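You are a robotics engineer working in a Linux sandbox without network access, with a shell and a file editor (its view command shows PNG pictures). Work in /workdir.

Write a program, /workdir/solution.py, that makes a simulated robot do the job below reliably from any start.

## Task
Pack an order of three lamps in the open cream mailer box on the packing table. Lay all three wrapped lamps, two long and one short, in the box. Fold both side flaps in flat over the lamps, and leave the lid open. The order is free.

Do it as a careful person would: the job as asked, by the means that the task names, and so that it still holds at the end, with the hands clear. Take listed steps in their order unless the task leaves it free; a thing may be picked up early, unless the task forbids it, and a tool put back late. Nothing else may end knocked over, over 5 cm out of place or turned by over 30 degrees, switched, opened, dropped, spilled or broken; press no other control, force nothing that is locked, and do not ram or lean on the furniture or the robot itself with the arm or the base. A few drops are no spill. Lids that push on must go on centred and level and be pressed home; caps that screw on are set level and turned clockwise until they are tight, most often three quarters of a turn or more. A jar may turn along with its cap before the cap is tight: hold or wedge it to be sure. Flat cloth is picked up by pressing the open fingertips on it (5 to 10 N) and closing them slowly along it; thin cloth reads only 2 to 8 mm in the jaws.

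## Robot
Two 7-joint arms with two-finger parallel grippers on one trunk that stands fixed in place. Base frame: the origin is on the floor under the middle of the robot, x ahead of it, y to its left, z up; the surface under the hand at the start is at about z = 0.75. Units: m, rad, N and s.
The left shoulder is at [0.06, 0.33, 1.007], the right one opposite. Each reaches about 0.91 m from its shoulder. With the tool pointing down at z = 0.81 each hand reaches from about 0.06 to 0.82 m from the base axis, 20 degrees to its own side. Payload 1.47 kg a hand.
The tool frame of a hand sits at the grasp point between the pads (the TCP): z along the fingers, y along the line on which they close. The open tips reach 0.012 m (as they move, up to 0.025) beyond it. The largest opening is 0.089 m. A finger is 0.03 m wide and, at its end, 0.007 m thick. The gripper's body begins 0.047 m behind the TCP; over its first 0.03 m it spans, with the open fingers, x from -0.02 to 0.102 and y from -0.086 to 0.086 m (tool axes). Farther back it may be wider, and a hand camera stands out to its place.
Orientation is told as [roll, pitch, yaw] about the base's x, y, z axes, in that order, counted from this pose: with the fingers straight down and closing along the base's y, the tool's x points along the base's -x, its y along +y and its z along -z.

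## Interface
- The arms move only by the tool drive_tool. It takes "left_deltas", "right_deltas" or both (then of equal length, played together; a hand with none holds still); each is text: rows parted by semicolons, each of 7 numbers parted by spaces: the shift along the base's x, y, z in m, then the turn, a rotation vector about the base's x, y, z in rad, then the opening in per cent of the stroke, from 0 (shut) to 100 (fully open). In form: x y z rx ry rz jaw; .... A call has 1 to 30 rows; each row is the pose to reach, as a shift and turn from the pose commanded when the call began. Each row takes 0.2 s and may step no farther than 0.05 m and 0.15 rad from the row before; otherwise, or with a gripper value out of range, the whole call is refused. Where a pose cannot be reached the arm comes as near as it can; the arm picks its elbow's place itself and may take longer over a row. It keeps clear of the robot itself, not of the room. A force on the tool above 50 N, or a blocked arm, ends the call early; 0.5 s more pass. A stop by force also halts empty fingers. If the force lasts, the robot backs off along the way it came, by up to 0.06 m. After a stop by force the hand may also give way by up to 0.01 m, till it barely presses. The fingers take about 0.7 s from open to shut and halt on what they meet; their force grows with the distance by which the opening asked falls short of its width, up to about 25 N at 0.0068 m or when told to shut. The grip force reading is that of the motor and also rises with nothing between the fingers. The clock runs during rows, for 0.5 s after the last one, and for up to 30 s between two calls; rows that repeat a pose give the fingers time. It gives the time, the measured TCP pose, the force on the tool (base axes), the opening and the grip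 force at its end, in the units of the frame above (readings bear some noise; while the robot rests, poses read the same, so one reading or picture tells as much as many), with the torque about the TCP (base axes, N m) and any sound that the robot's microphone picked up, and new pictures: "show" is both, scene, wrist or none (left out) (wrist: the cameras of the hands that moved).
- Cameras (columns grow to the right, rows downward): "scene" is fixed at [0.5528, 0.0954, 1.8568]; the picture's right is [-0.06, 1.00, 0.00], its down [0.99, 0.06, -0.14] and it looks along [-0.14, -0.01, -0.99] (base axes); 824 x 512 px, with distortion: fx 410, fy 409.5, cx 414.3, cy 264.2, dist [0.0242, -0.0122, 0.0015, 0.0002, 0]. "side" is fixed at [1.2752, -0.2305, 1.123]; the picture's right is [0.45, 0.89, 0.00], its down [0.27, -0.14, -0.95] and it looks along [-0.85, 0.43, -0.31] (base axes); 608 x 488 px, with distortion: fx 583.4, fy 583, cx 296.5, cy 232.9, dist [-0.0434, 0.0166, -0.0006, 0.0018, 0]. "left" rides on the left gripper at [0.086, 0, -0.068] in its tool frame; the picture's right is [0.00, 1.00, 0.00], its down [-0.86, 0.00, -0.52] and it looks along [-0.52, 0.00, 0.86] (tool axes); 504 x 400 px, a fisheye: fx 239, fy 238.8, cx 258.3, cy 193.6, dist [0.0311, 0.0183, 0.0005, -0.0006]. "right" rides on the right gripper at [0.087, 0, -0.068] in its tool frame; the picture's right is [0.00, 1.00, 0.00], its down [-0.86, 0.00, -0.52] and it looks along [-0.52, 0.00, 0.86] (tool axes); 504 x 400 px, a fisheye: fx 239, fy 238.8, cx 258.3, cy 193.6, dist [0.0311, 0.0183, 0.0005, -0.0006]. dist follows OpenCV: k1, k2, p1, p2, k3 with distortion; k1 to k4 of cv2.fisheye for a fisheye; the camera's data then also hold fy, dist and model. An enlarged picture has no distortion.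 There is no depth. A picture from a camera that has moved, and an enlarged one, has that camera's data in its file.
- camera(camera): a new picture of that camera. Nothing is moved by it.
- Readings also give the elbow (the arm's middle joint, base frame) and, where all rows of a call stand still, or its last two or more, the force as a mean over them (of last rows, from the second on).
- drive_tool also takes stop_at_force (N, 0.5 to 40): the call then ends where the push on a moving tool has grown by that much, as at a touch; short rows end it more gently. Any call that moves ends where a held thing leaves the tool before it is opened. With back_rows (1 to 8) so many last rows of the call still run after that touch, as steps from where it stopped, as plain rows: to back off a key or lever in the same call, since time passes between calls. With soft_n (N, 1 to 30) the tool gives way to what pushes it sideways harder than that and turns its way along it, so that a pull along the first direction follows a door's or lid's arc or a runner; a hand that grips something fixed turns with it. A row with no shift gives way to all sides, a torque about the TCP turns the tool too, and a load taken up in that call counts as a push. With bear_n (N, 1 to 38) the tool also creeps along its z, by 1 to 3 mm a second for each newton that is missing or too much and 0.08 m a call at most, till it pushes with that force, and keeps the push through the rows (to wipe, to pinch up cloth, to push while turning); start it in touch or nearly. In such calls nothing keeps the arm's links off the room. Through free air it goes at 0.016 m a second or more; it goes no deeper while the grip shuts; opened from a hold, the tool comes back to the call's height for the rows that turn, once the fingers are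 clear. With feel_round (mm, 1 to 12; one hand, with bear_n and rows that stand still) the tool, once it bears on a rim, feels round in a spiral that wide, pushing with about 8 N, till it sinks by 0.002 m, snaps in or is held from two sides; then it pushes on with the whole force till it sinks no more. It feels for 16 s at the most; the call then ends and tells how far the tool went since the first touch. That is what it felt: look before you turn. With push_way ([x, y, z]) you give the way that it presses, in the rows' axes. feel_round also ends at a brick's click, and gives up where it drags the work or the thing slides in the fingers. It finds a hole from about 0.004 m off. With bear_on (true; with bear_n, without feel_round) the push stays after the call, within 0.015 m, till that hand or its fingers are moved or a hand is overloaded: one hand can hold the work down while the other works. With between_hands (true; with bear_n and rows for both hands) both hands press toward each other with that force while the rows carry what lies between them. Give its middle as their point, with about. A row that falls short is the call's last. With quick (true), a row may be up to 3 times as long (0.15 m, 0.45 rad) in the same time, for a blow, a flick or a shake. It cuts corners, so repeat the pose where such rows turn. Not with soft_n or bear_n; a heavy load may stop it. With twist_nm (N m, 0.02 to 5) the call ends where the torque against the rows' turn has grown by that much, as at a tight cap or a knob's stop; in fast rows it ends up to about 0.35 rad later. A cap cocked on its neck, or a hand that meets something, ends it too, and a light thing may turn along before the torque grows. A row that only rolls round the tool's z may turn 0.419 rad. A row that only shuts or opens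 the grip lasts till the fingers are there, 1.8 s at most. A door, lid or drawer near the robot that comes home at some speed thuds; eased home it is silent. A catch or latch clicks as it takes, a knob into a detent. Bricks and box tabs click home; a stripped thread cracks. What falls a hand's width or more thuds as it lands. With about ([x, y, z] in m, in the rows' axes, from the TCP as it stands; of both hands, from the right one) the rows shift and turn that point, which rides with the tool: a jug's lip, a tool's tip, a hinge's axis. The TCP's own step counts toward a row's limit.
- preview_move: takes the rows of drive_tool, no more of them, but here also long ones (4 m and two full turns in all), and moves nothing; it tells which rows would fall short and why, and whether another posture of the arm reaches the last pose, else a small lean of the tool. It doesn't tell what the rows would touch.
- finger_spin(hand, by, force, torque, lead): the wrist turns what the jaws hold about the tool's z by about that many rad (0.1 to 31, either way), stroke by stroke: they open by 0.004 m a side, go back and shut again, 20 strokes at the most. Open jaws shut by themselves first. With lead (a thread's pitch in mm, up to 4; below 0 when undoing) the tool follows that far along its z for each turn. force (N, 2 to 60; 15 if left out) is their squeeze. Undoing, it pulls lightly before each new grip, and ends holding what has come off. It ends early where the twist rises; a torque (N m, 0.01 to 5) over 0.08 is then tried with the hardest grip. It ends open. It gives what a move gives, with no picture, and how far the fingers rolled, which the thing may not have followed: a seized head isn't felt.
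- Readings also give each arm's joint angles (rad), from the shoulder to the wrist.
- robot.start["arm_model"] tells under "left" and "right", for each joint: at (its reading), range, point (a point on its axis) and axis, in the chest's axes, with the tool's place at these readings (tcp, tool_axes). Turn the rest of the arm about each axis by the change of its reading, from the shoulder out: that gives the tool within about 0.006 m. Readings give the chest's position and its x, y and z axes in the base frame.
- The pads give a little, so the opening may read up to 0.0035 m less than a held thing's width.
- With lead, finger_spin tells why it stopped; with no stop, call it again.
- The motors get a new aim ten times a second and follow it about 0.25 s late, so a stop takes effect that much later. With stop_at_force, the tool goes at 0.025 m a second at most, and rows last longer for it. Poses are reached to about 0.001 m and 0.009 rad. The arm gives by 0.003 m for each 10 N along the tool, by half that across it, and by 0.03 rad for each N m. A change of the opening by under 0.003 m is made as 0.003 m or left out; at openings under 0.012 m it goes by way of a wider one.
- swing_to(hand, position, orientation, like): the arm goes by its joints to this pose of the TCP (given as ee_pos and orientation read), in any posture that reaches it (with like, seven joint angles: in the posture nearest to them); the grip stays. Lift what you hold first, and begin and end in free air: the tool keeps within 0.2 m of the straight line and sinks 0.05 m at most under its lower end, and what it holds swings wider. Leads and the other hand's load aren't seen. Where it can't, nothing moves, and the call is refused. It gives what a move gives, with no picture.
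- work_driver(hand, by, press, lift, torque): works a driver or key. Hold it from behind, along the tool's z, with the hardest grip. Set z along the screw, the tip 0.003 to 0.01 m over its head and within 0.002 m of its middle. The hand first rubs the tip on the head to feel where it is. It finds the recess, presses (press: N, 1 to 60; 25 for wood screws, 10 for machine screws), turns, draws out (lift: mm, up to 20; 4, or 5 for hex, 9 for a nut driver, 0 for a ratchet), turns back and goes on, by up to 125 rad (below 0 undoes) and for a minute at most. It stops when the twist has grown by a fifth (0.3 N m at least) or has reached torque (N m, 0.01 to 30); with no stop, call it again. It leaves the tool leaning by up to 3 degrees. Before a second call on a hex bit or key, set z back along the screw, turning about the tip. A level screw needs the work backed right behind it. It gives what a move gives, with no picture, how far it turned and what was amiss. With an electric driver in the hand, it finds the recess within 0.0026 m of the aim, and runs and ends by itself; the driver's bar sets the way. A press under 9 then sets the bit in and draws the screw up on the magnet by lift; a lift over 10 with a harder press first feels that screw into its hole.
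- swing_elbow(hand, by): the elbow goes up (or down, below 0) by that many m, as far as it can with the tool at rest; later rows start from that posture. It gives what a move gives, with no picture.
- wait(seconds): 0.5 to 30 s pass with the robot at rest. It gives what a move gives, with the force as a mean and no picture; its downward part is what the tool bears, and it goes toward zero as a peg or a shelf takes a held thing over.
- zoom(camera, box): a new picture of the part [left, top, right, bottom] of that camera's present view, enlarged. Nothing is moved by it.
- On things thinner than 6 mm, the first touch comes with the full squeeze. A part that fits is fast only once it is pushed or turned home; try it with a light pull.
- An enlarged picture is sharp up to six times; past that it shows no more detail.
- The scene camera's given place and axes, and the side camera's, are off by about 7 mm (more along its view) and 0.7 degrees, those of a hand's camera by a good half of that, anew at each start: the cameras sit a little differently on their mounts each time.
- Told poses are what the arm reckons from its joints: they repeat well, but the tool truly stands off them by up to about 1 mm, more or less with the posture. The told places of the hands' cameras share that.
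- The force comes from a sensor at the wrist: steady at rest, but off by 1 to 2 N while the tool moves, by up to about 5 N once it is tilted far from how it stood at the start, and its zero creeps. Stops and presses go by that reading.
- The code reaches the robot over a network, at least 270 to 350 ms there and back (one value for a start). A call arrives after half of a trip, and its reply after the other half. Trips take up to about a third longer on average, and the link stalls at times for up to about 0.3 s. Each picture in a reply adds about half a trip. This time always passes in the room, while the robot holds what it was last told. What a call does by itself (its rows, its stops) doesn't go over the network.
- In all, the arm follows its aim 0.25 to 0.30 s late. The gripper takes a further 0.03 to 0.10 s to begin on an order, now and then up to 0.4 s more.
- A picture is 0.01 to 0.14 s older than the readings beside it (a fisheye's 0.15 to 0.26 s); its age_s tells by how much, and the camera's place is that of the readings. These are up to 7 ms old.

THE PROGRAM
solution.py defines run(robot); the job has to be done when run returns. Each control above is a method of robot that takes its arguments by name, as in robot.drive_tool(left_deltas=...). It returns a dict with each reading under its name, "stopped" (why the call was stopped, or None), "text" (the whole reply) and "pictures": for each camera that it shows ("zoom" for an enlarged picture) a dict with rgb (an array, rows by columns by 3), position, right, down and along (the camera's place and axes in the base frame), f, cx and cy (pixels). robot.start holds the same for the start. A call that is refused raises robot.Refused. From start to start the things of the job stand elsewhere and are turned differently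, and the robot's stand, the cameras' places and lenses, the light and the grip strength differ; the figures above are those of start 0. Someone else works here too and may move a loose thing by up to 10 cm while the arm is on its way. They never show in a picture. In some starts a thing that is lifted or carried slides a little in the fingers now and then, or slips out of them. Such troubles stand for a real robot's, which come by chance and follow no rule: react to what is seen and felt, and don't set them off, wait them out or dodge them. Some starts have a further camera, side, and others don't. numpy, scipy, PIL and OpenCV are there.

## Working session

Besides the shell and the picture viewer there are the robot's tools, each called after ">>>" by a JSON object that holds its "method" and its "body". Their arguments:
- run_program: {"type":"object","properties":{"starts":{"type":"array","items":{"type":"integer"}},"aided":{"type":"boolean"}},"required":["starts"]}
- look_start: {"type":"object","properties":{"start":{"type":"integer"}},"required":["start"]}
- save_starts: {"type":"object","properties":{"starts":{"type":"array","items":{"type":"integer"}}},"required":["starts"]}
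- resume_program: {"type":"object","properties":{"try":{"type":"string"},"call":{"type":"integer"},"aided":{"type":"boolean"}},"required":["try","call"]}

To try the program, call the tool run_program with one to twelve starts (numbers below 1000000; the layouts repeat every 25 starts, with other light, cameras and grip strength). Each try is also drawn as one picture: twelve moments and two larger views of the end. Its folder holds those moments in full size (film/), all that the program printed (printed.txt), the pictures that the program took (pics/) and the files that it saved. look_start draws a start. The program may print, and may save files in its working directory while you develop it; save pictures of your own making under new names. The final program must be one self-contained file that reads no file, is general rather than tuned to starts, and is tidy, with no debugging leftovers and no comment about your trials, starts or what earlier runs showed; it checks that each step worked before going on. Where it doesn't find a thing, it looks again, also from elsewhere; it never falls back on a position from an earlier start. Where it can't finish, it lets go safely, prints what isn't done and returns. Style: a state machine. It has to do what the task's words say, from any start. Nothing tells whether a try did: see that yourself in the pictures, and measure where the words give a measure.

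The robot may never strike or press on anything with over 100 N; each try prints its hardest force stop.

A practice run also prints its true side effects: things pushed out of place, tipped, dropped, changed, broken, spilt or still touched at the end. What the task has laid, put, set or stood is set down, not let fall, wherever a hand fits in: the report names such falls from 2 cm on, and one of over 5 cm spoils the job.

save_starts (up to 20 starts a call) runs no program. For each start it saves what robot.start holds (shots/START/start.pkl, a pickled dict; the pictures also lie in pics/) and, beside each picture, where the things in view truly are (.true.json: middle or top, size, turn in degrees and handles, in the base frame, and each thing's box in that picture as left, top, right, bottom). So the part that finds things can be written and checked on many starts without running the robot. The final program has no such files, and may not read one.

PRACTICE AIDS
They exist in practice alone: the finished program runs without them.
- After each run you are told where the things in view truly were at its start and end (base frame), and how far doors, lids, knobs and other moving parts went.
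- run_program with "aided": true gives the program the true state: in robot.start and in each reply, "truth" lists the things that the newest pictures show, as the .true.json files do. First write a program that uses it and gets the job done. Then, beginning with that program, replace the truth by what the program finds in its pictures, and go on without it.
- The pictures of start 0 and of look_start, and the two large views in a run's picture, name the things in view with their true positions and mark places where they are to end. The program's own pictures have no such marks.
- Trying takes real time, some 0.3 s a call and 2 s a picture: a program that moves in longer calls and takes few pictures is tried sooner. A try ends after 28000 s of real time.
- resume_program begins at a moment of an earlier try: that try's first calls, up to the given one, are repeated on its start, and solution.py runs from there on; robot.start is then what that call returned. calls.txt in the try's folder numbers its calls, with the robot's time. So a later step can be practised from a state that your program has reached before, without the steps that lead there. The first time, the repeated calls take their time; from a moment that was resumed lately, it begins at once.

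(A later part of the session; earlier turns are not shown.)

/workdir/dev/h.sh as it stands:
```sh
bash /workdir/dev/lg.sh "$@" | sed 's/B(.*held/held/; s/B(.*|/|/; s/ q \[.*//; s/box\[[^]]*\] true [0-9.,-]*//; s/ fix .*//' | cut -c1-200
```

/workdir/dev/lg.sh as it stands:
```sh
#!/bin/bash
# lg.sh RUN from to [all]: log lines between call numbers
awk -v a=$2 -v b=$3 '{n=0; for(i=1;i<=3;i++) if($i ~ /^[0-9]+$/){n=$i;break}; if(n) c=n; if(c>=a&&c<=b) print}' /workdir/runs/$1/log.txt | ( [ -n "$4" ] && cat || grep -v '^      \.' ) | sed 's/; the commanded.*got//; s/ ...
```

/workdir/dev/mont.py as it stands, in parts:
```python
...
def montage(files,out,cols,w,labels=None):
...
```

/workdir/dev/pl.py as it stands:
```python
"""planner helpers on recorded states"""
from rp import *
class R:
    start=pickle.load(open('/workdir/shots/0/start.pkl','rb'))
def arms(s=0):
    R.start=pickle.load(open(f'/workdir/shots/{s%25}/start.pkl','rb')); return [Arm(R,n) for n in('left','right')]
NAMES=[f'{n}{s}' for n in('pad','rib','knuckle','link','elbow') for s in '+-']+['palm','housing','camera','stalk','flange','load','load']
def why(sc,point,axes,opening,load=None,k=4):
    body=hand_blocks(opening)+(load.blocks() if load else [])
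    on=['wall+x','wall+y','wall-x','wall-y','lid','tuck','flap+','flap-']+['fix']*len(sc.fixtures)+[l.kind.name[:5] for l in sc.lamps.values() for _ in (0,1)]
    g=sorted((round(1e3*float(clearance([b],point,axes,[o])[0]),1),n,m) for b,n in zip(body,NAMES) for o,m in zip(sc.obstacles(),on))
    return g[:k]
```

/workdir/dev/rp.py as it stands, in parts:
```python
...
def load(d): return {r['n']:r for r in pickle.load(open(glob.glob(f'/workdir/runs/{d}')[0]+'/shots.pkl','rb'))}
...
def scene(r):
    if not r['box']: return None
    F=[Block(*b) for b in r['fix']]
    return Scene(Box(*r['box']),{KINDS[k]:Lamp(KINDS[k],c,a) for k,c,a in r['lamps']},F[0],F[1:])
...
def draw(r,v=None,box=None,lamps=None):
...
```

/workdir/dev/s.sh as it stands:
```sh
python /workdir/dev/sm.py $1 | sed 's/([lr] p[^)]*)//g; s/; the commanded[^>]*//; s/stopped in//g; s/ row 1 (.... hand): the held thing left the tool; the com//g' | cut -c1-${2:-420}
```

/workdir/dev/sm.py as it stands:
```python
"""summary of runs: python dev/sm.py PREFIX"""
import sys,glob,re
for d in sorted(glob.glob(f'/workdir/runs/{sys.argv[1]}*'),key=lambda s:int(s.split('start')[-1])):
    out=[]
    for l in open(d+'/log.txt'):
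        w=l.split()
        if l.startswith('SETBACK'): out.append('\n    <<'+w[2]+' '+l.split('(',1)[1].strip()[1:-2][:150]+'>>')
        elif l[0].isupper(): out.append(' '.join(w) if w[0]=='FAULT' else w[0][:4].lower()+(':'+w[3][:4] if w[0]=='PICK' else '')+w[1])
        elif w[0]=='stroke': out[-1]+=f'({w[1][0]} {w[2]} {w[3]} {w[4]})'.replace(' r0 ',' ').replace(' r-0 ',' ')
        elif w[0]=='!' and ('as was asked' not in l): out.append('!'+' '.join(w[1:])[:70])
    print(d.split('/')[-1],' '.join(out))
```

>>> {"method": "run_program", "body": {"starts": [53,55,57,58,69], "aided": true}}

```text
start 53: the program ran to its end; ended at 1869 s after 756 calls; force stops 0; side effects: none; picture: runs/026_start53/film.png
truly, at the start (base frame, m): long wrapped lamp middle [0.535, -0.042, 0.771], turned -149.0 degrees; mailer box top [0.755, -0.013, 0.753], turned 41.0 degrees; long wrapped lamp middle [0.382, -0.337, 0.771], turned -93.0 degrees; short wrapped lamp middle [0.307, 0.213, 0.771], turned -115.0 degrees; mailer box right flap middle [0.838, 0.063, 0.843], turned to 110.0 degrees (shut 0.0, open 180.0); mailer box left flap middle [0.669, -0.086, 0.843], turned to 110.0 degrees (shut 0.0, open 180.0); mailer box tuck flap middle [0.573, 0.191, 0.824], turned to 68.0 degrees (shut 90.0, open 0.0); mailer box lid middle [0.636, 0.122, 0.81], turned to 180.9 degrees (shut 0.0, open 180.0); blue bin middle [0.699, -0.382, 0.815], turned -96.0 degrees
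truly, at the end (base frame, m): long wrapped lamp middle [0.535, -0.042, 0.771], turned -149.0 degrees; mailer box top [0.753, -0.011, 0.753], turned 41.0 degrees; long wrapped lamp middle [0.351, 0.0, 0.771], turned 1.0 degrees; short wrapped lamp middle [0.307, 0.213, 0.771], turned -115.0 degrees; mailer box right flap middle [0.837, 0.065, 0.843], turned to 110.3 degrees (shut 0.0, open 180.0); mailer box left flap middle [0.665, -0.085, 0.842], turned to 113.8 degrees (shut 0.0, open 180.0); green pass sticker middle [0.55, 0.601, 0.751], turned -90.0 degrees; white weighing tray middle [0.595, 0.508, 0.762], turned -90.0 degrees; green pass sticker middle [0.6, 0.605, 0.751], turned -80.0 degrees; sticker sheet middle [0.6, 0.605, 0.75], turned -86.0 degrees
truly, parts that move: mailer box right flap turns from 0 (shut) to 180 (open) degrees: 110 at the start, 110 to 110.3 on the way, 110.3 at the end; mailer box left flap turns from 0 (shut) to 180 (open) degrees: 110 at the start, 110 to 114.5 on the way, 113.8 at the end; mailer box tuck flap turns from 90 (shut) to 0 (open) degrees: 68 at the start, 67.9 to 68 on the way, 67.9 at the end; mailer box lid turns from 0 (shut) to 180 (open) degrees: 180.9 at the start, 180.9 to 183 on the way, 183 at the end; parcel scale tare button slides from 0 (shut) to 2 (open) mm: -0 at the start, -0 to -0 on the way, -0 at the end
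survey: the thin long lamp is not to be seen
survey: the thin long lamp is not to be seen
The short lamp is not where it was.
pick: the short lamp has to be found again
survey: the thin long lamp is not to be seen
The short lamp is not where it was.
pick: the short lamp has to be found again
survey: the thin long lamp is not to be seen
The short lamp is not where it was.
pick: the short lamp has to be found again
survey: the thin long lamp is not to be seen
The short lamp is not where it was.
pick: the short lamp has to be found again
survey: the thin long lamp is not to be seen
The short lamp is not where it was.
pick: the short lamp has to be found again
survey: the thin long lamp is not to be seen
The short lamp is not where it was.
pick: the short lamp has to be found again
survey: the thin long lamp is not to be seen
Not done: the thick long lamp is not in the box; the thin long lamp is not in the box; the short lamp is not in the box; the side flaps are not both folded in.

start 55: the program ran to its end; ended at 913 s after 356 calls; force stops 0; side effects: none; picture: runs/026_start55/film.png
truly, at the start (base frame, m): long wrapped lamp middle [0.325, -0.007, 0.771], turned 42.0 degrees; mailer box top [0.706, 0.202, 0.753], turned 151.0 degrees; long wrapped lamp middle [0.625, -0.076, 0.771], turned 102.0 degrees; short wrapped lamp middle [0.322, 0.2, 0.771], turned 41.0 degrees; mailer box right flap middle [0.607, 0.255, 0.843], turned to 110.0 degrees (shut 0.0, open 180.0); mailer box left flap middle [0.803, 0.145, 0.843], turned to 110.0 degrees (shut 0.0, open 180.0); mailer box tuck flap middle [0.573, -0.037, 0.824], turned to 68.0 degrees (shut 90.0, open 0.0); mailer box lid middle [0.618, 0.045, 0.81], turned to 180.9 degrees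 (shut 0.0, open 180.0)
truly, at the end (base frame, m): long wrapped lamp middle [0.742, 0.261, 0.774], turned 60.0 degrees; mailer box top [0.706, 0.202, 0.753], turned 151.0 degrees; long wrapped lamp middle [0.71, 0.202, 0.774], turned 62.0 degrees; short wrapped lamp middle [0.676, 0.144, 0.774], turned 59.0 degrees; mailer box right flap middle [0.65, 0.23, 0.808], turned to -0.0 degrees (shut 0.0, open 180.0); mailer box left flap middle [0.76, 0.17, 0.808], turned to -0.0 degrees (shut 0.0, open 180.0); green pass sticker middle [0.55, 0.651, 0.751], turned -90.0 degrees; white weighing tray middle [0.595, 0.558, 0.762], turned -90.0 degrees
truly, parts that move: mailer box right flap turns from 0 (shut) to 180 (open) degrees: 110 at the start, -0 to 114.5 on the way, -0 at the end; mailer box left flap turns from 0 (shut) to 180 (open) degrees: 110 at the start, -0 to 110.2 on the way, -0 at the end; mailer box tuck flap turns from 90 (shut) to 0 (open) degrees: 68 at the start, 67.8 to 68 on the way, 67.8 at the end; mailer box lid turns from 0 (shut) to 180 (open) degrees: 180.9 at the start, 180.9 to 183 on the way, 183 at the end
survey: the thick long lamp is not to be seen
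survey: the thick long lamp is not to be seen
survey: the thick long lamp is not to be seen
survey: the thick long lamp is not to be seen
All three lamps lie in the box, both side flaps are folded in, and the lid is open.

start 57: the program ran to its end; ended at 1220 s after 484 calls; force stops 0; side effects: none; picture: runs/026_start57/film.png
truly, at the start (base frame, m): long wrapped lamp middle [0.489, -0.033, 0.771], turned -157.0 degrees; mailer box top [0.764, 0.077, 0.753], turned 122.0 degrees; long wrapped lamp middle [0.303, -0.106, 0.771], turned 67.0 degrees; short wrapped lamp middle [0.459, 0.23, 0.771], turned -54.0 degrees; mailer box right flap middle [0.702, 0.171, 0.843], turned to 110.0 degrees (shut 0.0, open 180.0); mailer box left flap middle [0.822, -0.02, 0.843], turned to 110.0 degrees (shut 0.0, open 180.0); mailer box tuck flap middle [0.533, -0.07, 0.824], turned to 68.0 degrees (shut 90.0, open 0.0); mailer box lid middle [0.612, -0.019, 0.81], turned to 180.9 degrees (shut 0.0, open 180.0)
truly, at the end (base frame, m): long wrapped lamp middle [0.76, 0.075, 0.774], turned 30.0 degrees; mailer box top [0.763, 0.074, 0.753], turned 122.0 degrees; long wrapped lamp middle [0.818, 0.099, 0.774], turned -154.0 degrees; short wrapped lamp middle [0.707, 0.035, 0.774], turned -150.0 degrees; mailer box right flap middle [0.727, 0.126, 0.808], turned to -0.0 degrees (shut 0.0, open 180.0); mailer box left flap middle [0.795, 0.019, 0.808], turned to -0.0 degrees (shut 0.0, open 180.0); white weighing tray middle [0.595, 0.558, 0.762], turned -90.0 degrees
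truly, parts that move: mailer box right flap turns from 0 (shut) to 180 (open) degrees: 110 at the start, -0 to 114.1 on the way, -0 at the end; mailer box left flap turns from 0 (shut) to 180 (open) degrees: 110 at the start, -0 to 110.2 on the way, -0 at the end; mailer box tuck flap turns from 90 (shut) to 0 (open) degrees: 68 at the start, 67.8 to 68 on the way, 67.8 at the end; mailer box lid turns from 0 (shut) to 180 (open) degrees: 180.9 at the start, 180.9 to 187.3 on the way, 187.3 at the end
survey: the thin long lamp is not to be seen
survey: the thin long lamp is not to be seen
survey: the thin long lamp is not to be seen
pick: the left hand met something on its way
lay: from close by, there is no safe way to do this
pick: the short lamp was not gripped
survey: the thin long lamp is not to be seen
survey: the thin long lamp is not to be seen
All three lamps lie in the box, both side flaps are folded in, and the lid is open.

start 58: the program ran to its end; ended at 901 s after 357 calls; force stops 0; side effects: none; picture: runs/026_start58/film.png
truly, at the start (base frame, m): long wrapped lamp middle [0.478, 0.052, 0.771], turned 17.0 degrees; mailer box top [0.684, 0.136, 0.753], turned 63.0 degrees; long wrapped lamp middle [0.345, -0.293, 0.771], turned -131.0 degrees; short wrapped lamp middle [0.491, 0.414, 0.771], turned -79.0 degrees; mailer box right flap middle [0.732, 0.238, 0.843], turned to 110.0 degrees (shut 0.0, open 180.0); mailer box left flap middle [0.632, 0.036, 0.843], turned to 110.0 degrees (shut 0.0, open 180.0); mailer box tuck flap middle [0.439, 0.257, 0.824], turned to 68.0 degrees (shut 90.0, open 0.0); mailer box lid middle [0.523, 0.216, 0.81], turned to 180.9 degrees (shut 0.0, open 180.0); mailer box middle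 [0.684, 0.136, 0.78], turned 63.0 degrees; white weighing tray middle [0.595, 0.608, 0.762], turned -90.0 degrees
truly, at the end (base frame, m): long wrapped lamp middle [0.621, 0.165, 0.774], turned 152.0 degrees; mailer box top [0.682, 0.136, 0.753], turned 63.0 degrees; long wrapped lamp middle [0.736, 0.107, 0.774], turned 150.0 degrees; short wrapped lamp middle [0.678, 0.14, 0.774], turned -28.0 degrees; mailer box right flap middle [0.708, 0.194, 0.808], turned to -0.0 degrees (shut 0.0, open 180.0); mailer box left flap middle [0.652, 0.081, 0.808], turned to -0.0 degrees (shut 0.0, open 180.0); mailer box tuck flap middle [0.437, 0.258, 0.81], turned to 67.8 degrees (shut 90.0, open 0.0); white weighing tray middle [0.595, 0.608, 0.762], turned -90.0 degrees; green pass sticker middle [0.55, 0.701, 0.751], turned -90.0 degrees
truly, parts that move: mailer box right flap turns from 0 (shut) to 180 (open) degrees: 110 at the start, -0 to 112.4 on the way, -0 at the end; mailer box left flap turns from 0 (shut) to 180 (open) degrees: 110 at the start, -0 to 110.2 on the way, -0 at the end; mailer box tuck flap turns from 90 (shut) to 0 (open) degrees: 68 at the start, 67.8 to 68 on the way, 67.8 at the end; mailer box lid turns from 0 (shut) to 180 (open) degrees: 180.9 at the start, 180.9 to 185.1 on the way, 185.1 at the end; parcel scale tare button slides from 0 (shut) to 2 (open) mm: -0 at the start, -0 to -0 on the way, -0 at the end
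survey: the thin long lamp is not to be seen
survey: the thin long lamp is not to be seen
survey: the thin long lamp is not to be seen
pick: the short lamp was not gripped
All three lamps lie in the box, both side flaps are folded in, and the lid is open.

start 69: the program ran to its end; ended at 757 s after 303 calls; force stops 0; side effects: none; picture: runs/026_start69/film.png
truly, at the start (base frame, m): long wrapped lamp middle [0.394, -0.057, 0.771], turned 97.0 degrees; mailer box top [0.796, 0.095, 0.753], turned 128.0 degrees; long wrapped lamp middle [0.358, -0.147, 0.771], turned 103.0 degrees; short wrapped lamp middle [0.425, 0.037, 0.771], turned 113.0 degrees; mailer box right flap middle [0.725, 0.182, 0.843], turned to 110.0 degrees (shut 0.0, open 180.0); mailer box left flap middle [0.863, 0.004, 0.843], turned to 110.0 degrees (shut 0.0, open 180.0); mailer box tuck flap middle [0.58, -0.074, 0.824], turned to 68.0 degrees (shut 90.0, open 0.0); mailer box lid middle [0.654, -0.016, 0.81], turned to 180.9 degrees (shut 0.0, open 180.0); blue bin middle [0.649, -0.382, 0.815], turned -96.0 degrees; large bubble wrap sheet middle [0.661, -0.384, 0.774], its own corners [[0.535, -0.273, 0.793], [0.506, -0.464, 0.786], [0.799, -0.494, 0.789], [0.809, -0.302, 0.789]], 89% lying open; small bubble wrap sheet middle [0.649, -0.383, 0.755], its own corners [[0.512, -0.285, 0.755], [0.497, -0.456, 0.755], [0.786, -0.482, 0.755], [0.801, -0.311, 0.755]], 100% lying open; small bubble wrap sheet middle [0.657, -0.382, 0.76], its own corners [[0.522, -0.281, 0.76], [0.504, -0.452, 0.76], [0.792, -0.483, 0.76], [0.81, -0.312, 0.76]], 100% lying open; small bubble wrap sheet middle [0.667, -0.384, 0.765], its own corners [[0.531, -0.285, 0.765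], [0.515, -0.456, 0.765], [0.803, -0.484, 0.764], [0.82, -0.312, 0.765]], 100% lying open
truly, at the end (base frame, m): long wrapped lamp middle [0.739, 0.057, 0.774], turned 32.0 degrees; mailer box top [0.795, 0.093, 0.753], turned 128.0 degrees; long wrapped lamp middle [0.833, 0.138, 0.774], turned -133.0 degrees; short wrapped lamp middle [0.799, 0.081, 0.774], turned -143.0 degrees; mailer box right flap middle [0.754, 0.141, 0.808], turned to -0.0 degrees (shut 0.0, open 180.0); mailer box left flap middle [0.831, 0.042, 0.808], turned to -0.0 degrees (shut 0.0, open 180.0); white weighing tray middle [0.545, 0.508, 0.762], turned -90.0 degrees; green pass sticker middle [0.55, 0.605, 0.751], turned -80.0 degrees; sticker sheet middle [0.55, 0.605, 0.75], turned -86.0 degrees; green pass sticker middle [0.6, 0.608, 0.751], turned -70.0 degrees
truly, parts that move: mailer box right flap turns from 0 (shut) to 180 (open) degrees: 110 at the start, -0 to 114 on the way, -0 at the end; mailer box left flap turns from 0 (shut) to 180 (open) degrees: 110 at the start, -0 to 110.2 on the way, -0 at the end; mailer box tuck flap turns from 90 (shut) to 0 (open) degrees: 68 at the start, 67.8 to 68 on the way, 67.8 at the end; mailer box lid turns from 0 (shut) to 180 (open) degrees: 180.9 at the start, 180.9 to 184.1 on the way, 184.1 at the end; parcel scale tare button slides from 0 (shut) to 2 (open) mm: -0 at the start, -0 to -0 on the way, -0 at the end
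survey: the thin long lamp is not to be seen
survey: the short lamp is not to be seen
All three lamps lie in the box, both side flaps are folded in, and the lid is open.
```

```bash
cd /workdir; bash dev/s.sh 026 330 | awk '/^026/{n=0} n++<8'; grep -c . runs/026_start53/log.txt; grep surveyed runs/026_start53/log.txt | sed -n 2,7p | sed 's/.*|//; s/  */ /g; s/fix.*//'
```

```text
026_start53 surv2 FAULT cover 20 [ 0. -2. 34.2] 0.072 
    <<50 the thin long lamp is not to be seen>> surv51 pick:thic69 lay87 surv97 
    <<116 the thin long lamp is not to be seen>> surv116 pick:thic134 stag150 pick:shor160 
    <<162 the short lamp has to be found again>> surv162 
    <<181 the thin long lamp is not to be seen>> surv181 pick:thic199 lay215 surv225 pick:thic244 stag260 pick:shor270 
    <<272 the short lamp has to be found again>> surv272 
    <<291 the thin long lamp is not to be seen>> surv291 pick:thic309 lay326 surv336 pick:thic355 stag370 pick:shor384 
    <<386 the short lamp has to be found again>> surv386 
026_start55 surv2 FAULT cover 20 [-6. -8. 22.8] 0.019 
    <<50 the thick long lamp is not to be seen>> surv51 pick:thin69 lay83 surv93 
    <<111 the thick long lamp is not to be seen>> surv112 nudg130 surv140 
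    <<158 the thick long lamp is not to be seen>> surv158 pick:shor176 lay191 surv201 
    <<219 the thick long lamp is not to be seen>> surv219 slid237 surv249 nudg267 pick:thic277 lay292 fold302 slid314 fold326 surv337 done356
026_start57 surv2 FAULT cover 20 [ -4. -2. -11.4] 0.072 
    <<50 the thin long lamp is not to be seen>> surv51 pick:thic69 lay84 surv94 
    <<112 the thin long lamp is not to be seen>> surv112 nudg130 surv140 
    <<158 the thin long lamp is not to be seen>> surv158 pick:shor176 
    <<182 the left hand met something on its way>> surv183 pick:thin201 stag214 pick:thin224 lay235 
    <<239 from close by, there is no safe way to do this>> stag240 pick:shor250 
    <<266 the short lamp was not gripped>> surv268 
    <<286 the thin long lamp is not to be seen>> surv286 pick:shor304 lay319 surv329 
026_start58 surv2 FAULT cover 20 [-2. -6. 22.8] 0.036 
    <<50 the thin long lamp is not to be seen>> surv51 pick:thic69 lay84 surv94 
    <<112 the thin long lamp is not to be seen>> surv112 nudg130 surv140 
    <<158 the thin long lamp is not to be seen>> surv158 pick:shor176 
    <<192 the short lamp was not gripped>> surv194 pick:shor212 stag226 slid236 pick:thin248 lay262 nudg272 pick:shor280 lay294 fold304 slid315 fold327 surv338 done357
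026_start69 surv2 FAULT cover 20 [-20. 0. -11.4] 0.025 
    <<50 the thin long lamp is not to be seen>> surv51 slid70 surv80 
    <<99 the short lamp is not to be seen>> surv100 slid119 surv129 slid148 pick:thic160 lay175 nudg185 pick:thin193 !203  row 1 (left hand): the held thing left the tool; the co lay207 nudg217 pick:shor225 lay240 fold250 slid261 fold273 surv284 done303
694
 box[ 0.7 0.3 -0.1] true 110.0,110.8 thick[1 0 0 0] short[-2 -2 0 1] 
 box[ 0.5 -0.1 -0.1] true 110.0,110.8 thin [ 329 -138 0 34] thick[ 0 -2 0 0] short[-120 -488 27 -80] 
 box[ 0.6 0. -0.1] true 110.1,110.8 thick[ 0 -1 0 -1] short[-3 -2 0 1] 
 box[ 0.7 -0. -0.1] true 110.1,110.8 thin [ 328 -141 0 35] thick[ 0 -3 0 0] short[-113 -490 23 -81] 
 box[ 0.6 -0.1 -0.1] true 110.1,110.8 thick[ 1 -2 0 0] short[-3 -2 0 1] 
 box[ 0.7 0.3 -0.1] true 110.1,110.9 thin [ 331 -134 0 34] thick[ 0 -2 0 0] short[-138 -485 34 -78] 
```

```bash
cd /workdir; bash dev/h.sh 026_start58 176 193 all | grep -v ' s t' | cut -c1-150 | tail -18; bash dev/h.sh 026_start57 170 201 | cut -c1-150;  cd dev; cat sv.py; python - <<'E'
from rp import *
a=load('026_start53'); b=load('026_start57'); c=load('026_start58')
print([(l.kind.name,l.centre.round(3).tolist()) for l in scene(a[162]).lamps.values()])
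montage([draw(a[162]),draw(b[178]),draw(b[180]),draw(c[178]),draw(c[180]),draw(c[183])],'m.png',3,420)
E
```

```text
PICK 176 t465 short lamp -1 slid [-18.7 -59.9 22.9]
 look 178 l z0.250 m0.97 |  thin [ 99 352 0 84] thick[-1 -2 0 0] short[-319 -270 25 72]
 look 180 l z0.250 m0.97 |  thin [ 99 352 0 84] thick[-1 -2 0 0] short[-313 -271 25 72]
 . 181 d t488.6 l [0.7271, 0.0881, 0.9101] F [-0.1, -0.1, -0.1] w 0.0561 0.0
 look 182 l z0.160 m0.96 |  thin [ 99 352 0 84] thick[ 0 -3 0 1] short[-318 -277 25 72]
 . 183 d t490.7 l [0.7291, 0.0745, 0.9114] F [-0.2, 0.1, -0.4] w 0.066 0.0
 stroke left p30 r0 c3.9 o0.066 [729.3 74.7 820.9]
 . 184 d t495.4 l [0.7292, 0.0748, 0.8204] F [-0.1, -0.2, -0.6] w 0.066 0.0
 look 185 l z0.071 m0.97 |  thin [ 99 352 0 84] thick[ 0 -2 0 -1] short[-312 -279 25 72]
 . 186 d t497.5 l [0.7295, 0.0749, 0.8208] F [0.4, -0.1, -0.3] w 0.0465 0.7
 . 187 d t498.6 l [0.7294, 0.0749, 0.8208] F [0.4, -0.2, -0.5] w 0.0422 0.0
 . 188 d t500.0 l [0.7295, 0.0749, 0.8208] F [0.3, -0.1, -0.3] w 0.0383 0.3
 . 189 d t501.3 l [0.7299, 0.0747, 0.8212] F [0.5, 0.0, 0.0] w 0.0343 0.3
 . 190 d t502.6 l [0.7295, 0.075, 0.8216] F [-0.2, -0.4, 1.6] w 0.0297 1.0
 . 191 d t503.8 l [0.73, 0.0751, 0.8219] F [0.4, -0.6, 2.3] w 0.0264 1.6
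 . 192 d t505.1 l [0.7305, 0.0749, 0.8227] F [0.2, -0.3, 2.7] w 0.0221 1.9
SETBACK pick 192 Setback('the short lamp was not gripped')
 . 193 d t506.4 l [0.7292, 0.0749, 0.8203] F [-0.1, -0.2, -0.6] w 0.0502 0.2
 surveyed |  thin [150 229 0 -76] thick[-2 -1 0 0] short[-245 -254 59 70]
PICK 176 t459 short lamp -1 slid [-39.3 -22.6 -11.6]
 look 178 l z0.250 m0.97 |  thin [150 229 0 -76] thick[-1 0 0 0] short[-237 -268 59 68]
 look 180 l z0.155 m0.97 |  thin [150 229 0 -76] thick[1 1 0 0] short[-238 -274 59 68]
 stroke left p30 r0 c16.1 o0.056 [786.7 54.6 816.3]
 ! 182 stopped in row 17 (left hand): F [1.2, -0.8, -0.2]
SETBACK pick 182 Setback('the left hand met something on its way')
SURVEY 183 t491 short lamp -1 slid [-41. -22.5 -11.6]
 surveyed |  thin [153 227 0 -76] thick[-2 0 0 0] short[-227 -266 26 66]
PICK 201 t529 thin long lamp -1 slid [-39.5 -22.6 -11.6]
"""survey regression: python dev/sv.py RUN:idx,idx ...  (idx = survey number from 1; RUN may be a glob)"""
from pl import *
from multiprocessing import Pool
cv2.setNumThreads(1)
def truth(recs):
    L={};T={}
    for r in recs:
        for t in r['truth']:
            if 'lamp' in t['name']:
                k=min(KINDS,key=lambda k:abs(k.length-max(t['size']))); L[k]=Lamp(k,np.array(t['centre']),about(2,(t['yaw']+90)*DEG))
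            elif 'top' not in t: T[t['name']]=t
    try:
        a,b=(np.array(T[f'mailer box {s} flap']['pivot']) for s in('right','left')); tb=Box(*((a+b)/2)[:2],np.arctan2(*(a-b)[1::-1]))
    except KeyError: tb=None
    return tb,L
def setup(run,i):
    S=load(run); recs=[r for r in S.values() if r['survey']==i and r['state']=='survey']
    p=Packer.__new__(Packer); p.scene=scene(recs[0]); p.arms=arms(int(run.split('start')[1])); cams={}; vs=[]
    for r in recs:
        if r['arm'] not in cams:
            c=cams[r['arm']]=Camera(r['pic'])
            if p.scene: c.mount=r['mount']; c.cream=r['cream']
        v=view(r,cams[r['arm']]); vs.append(v)
        if r['load']: p.arms[r['arm']=='right'].load=held(r); v.cover_lamp(held(r).placed(*r['tool']))
    p.table=find_table(vs[:4])
    for v in vs: v.keep_to(p.table)
    return p,recs,vs
def one(a):
    run,i=a; t=time.time()
    try: p,recs,vs=setup(run,i)
    except IndexError: return None
    tb,TL=truth(recs); out=f'{run}:{i} T{((p.table.centre-p.table.half)[:2]*100).round().astype(int)} '
    try:
        b=find_box(vs[:4],p.scene.box if p.scene else Box(0.,0.,0.)); b=p.read_box(vs,find_box(vs,b)); out+=f'box{(b.shift_from(tb)*[1e3,1e3,57]).round().astype(int)} m{box_match(vs,b):.2f} '
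        p.box_touched=True; p.see_box(b); sc=p.read_scene(vs,b)
        for k,l in sc.lamps.items():
            e=np.r_[(l.centre-TL[k].centre)@l.axes*1e3,wrap(l.yaw-TL[k].yaw,np.pi)/DEG].round().astype(int) if k in TL else np.array([999])
            out+=f"{k.name[:5]}{e if abs(e).max()>4 else ''}:{lamp_match(vs,l,b):.2f} "
        out+=f'fix{len(sc.fixtures)} '
    except Setback as e: out+='SETBACK '+str(e)
    return out+f' {time.time()-t:.0f}s'
if __name__=='__main__':
    jobs=[(d.split('/')[-1],int(i)) for a in sys.argv[1:] for d in sorted(glob.glob('/workdir/runs/'+a.split(':')[0]),key=lambda s:int(s.split('start')[-1])) for i in a.split(':')[1].split(',')]
    with Pool(2) as P:
        for o in P.imap(one,jobs):
            if o: print(o,flush=True)
[('thin long lamp', [0.293, 0.221, 0.771]), ('short lamp', [0.76, -0.034, 0.8]), ('thick long lamp', [0.351, -0.002, 0.771])]Traceback (most recent call last):
  File "<stdin>", line 4, in <module>
KeyError: 183
```

View /workdir/dev/m.png

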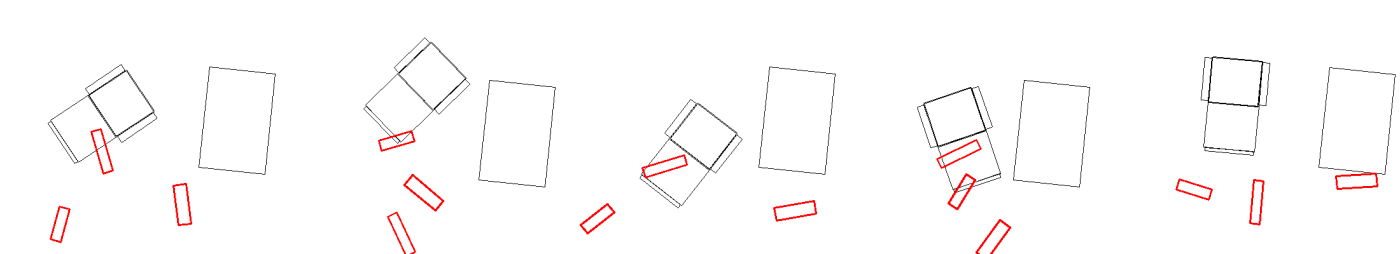

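```bash
cd /workdir && ls dev dev/src && wc -l dev/src/* && cat dev/sv.py && cat dev/ed.py && cat dev/build.sh
```

```text
dev:
build.sh
c1.py
carries.pkl
col.py
dbg.py
dist.py
e1.py
e2.py
e3.py
e4.py
ed.py
fault.py
fh.py
fh2.py
good_022.py
good_022_with_dbg.py
good_023.py
h.sh
hand.py
hc.py
hr.py
hue.py
layouts.png
lg.sh
m.png
m1.png
m2.png
m3.png
mont.py
pl.py
plot.py
resume.py
rp.py
s.sh
sm.py
sol.py
sol_v1.py
src
summ.py
sv.py
t1.py
t10.py
t11.py
t12.py
t13.py
t14.py
t15.py
t16.py
t17.py
t18.py
t19.py
t2.py
t20.py
t3.py
t4.py
t5.py
t9.py
tail.py
tr.py
truth.py
xlib.py

dev/src:
p1_base.py
p2_arm.py
p3_things.py
p4_vision.py
p5_plan.py
p6_job.py
  129 dev/src/p1_base.py
  228 dev/src/p2_arm.py
  194 dev/src/p3_things.py
  429 dev/src/p4_vision.py
  351 dev/src/p5_plan.py
  439 dev/src/p6_job.py
 1770 total
"""survey regression: python dev/sv.py RUN:idx,idx ...  (idx = survey number from 1; RUN may be a glob)"""
from pl import *
from multiprocessing import Pool
cv2.setNumThreads(1)
def truth(recs):
    L={};T={}
    for r in recs:
        for t in r['truth']:
            if 'lamp' in t['name']:
                k=min(KINDS,key=lambda k:abs(k.length-max(t['size']))); L[k]=Lamp(k,np.array(t['centre']),about(2,(t['yaw']+90)*DEG))
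            elif 'top' not in t: T[t['name']]=t
    try:
        a,b=(np.array(T[f'mailer box {s} flap']['pivot']) for s in('right','left')); tb=Box(*((a+b)/2)[:2],np.arctan2(*(a-b)[1::-1]))
    except KeyError: tb=None
    return tb,L
def setup(run,i):
    S=load(run); recs=[r for r in S.values() if r['survey']==i and r['state']=='survey']
    p=Packer.__new__(Packer); p.scene=scene(recs[0]); p.arms=arms(int(run.split('start')[1])); cams={}; vs=[]
    for r in recs:
        if r['arm'] not in cams:
            c=cams[r['arm']]=Camera(r['pic'])
            if p.scene: c.mount=r['mount']; c.cream=r['cream']
        v=view(r,cams[r['arm']]); vs.append(v)
        if r['load']: p.arms[r['arm']=='right'].load=held(r); v.cover_lamp(held(r).placed(*r['tool']))
    p.table=find_table(vs[:4])
    for v in vs: v.keep_to(p.table)
    return p,recs,vs
def one(a):
    run,i=a; t=time.time()
    try: p,recs,vs=setup(run,i)
    except IndexError: return None
    tb,TL=truth(recs); out=f'{run}:{i} T{((p.table.centre-p.table.half)[:2]*100).round().astype(int)} '
    try:
        b=find_box(vs[:4],p.scene.box if p.scene else Box(0.,0.,0.)); b=p.read_box(vs,find_box(vs,b)); out+=f'box{(b.shift_from(tb)*[1e3,1e3,57]).round().astype(int)} m{box_match(vs,b):.2f} '
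        p.box_touched=True; p.see_box(b); sc=p.read_scene(vs,b)
        for k,l in sc.lamps.items():
            e=np.r_[(l.centre-TL[k].centre)@l.axes*1e3,wrap(l.yaw-TL[k].yaw,np.pi)/DEG].round().astype(int) if k in TL else np.array([999])
            out+=f"{k.name[:5]}{e if abs(e).max()>4 else ''}:{lamp_match(vs,l,b):.2f} "
        out+=f'fix{len(sc.fixtures)} '
    except Setback as e: out+='SETBACK '+str(e)
    return out+f' {time.time()-t:.0f}s'
if __name__=='__main__':
    jobs=[(d.split('/')[-1],int(i)) for a in sys.argv[1:] for d in sorted(glob.glob('/workdir/runs/'+a.split(':')[0]),key=lambda s:int(s.split('start')[-1])) for i in a.split(':')[1].split(',')]
    with Pool(2) as P:
        for o in P.imap(one,jobs):
            if o: print(o,flush=True)
import glob
def sub(n,*pairs):
    p=glob.glob(f'/workdir/dev/src/p{n}_*.py')[0] if isinstance(n,int) else n
    s=open(p).read()
    for a,b in zip(pairs[::2],pairs[1::2]):
        assert s.count(a)==1,(p,a,s.count(a)); s=s.replace(a,b)
    open(p,'w').write(s)
def span(n,a,b,new):
    p=glob.glob(f'/workdir/dev/src/p{n}_*.py')[0] if isinstance(n,int) else n
    s=open(p).read(); assert s.count(a)==1,(a,s.count(a)); i=s.index(a); j=s.index(b,i+len(a)) if b else len(s)
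    open(p,'w').write(s[:i]+new+s[j:])
#!/bin/bash
cd /workdir; cat dev/src/p*.py > dev/sol.py; cat dev/sol.py "$@" > solution.py
```

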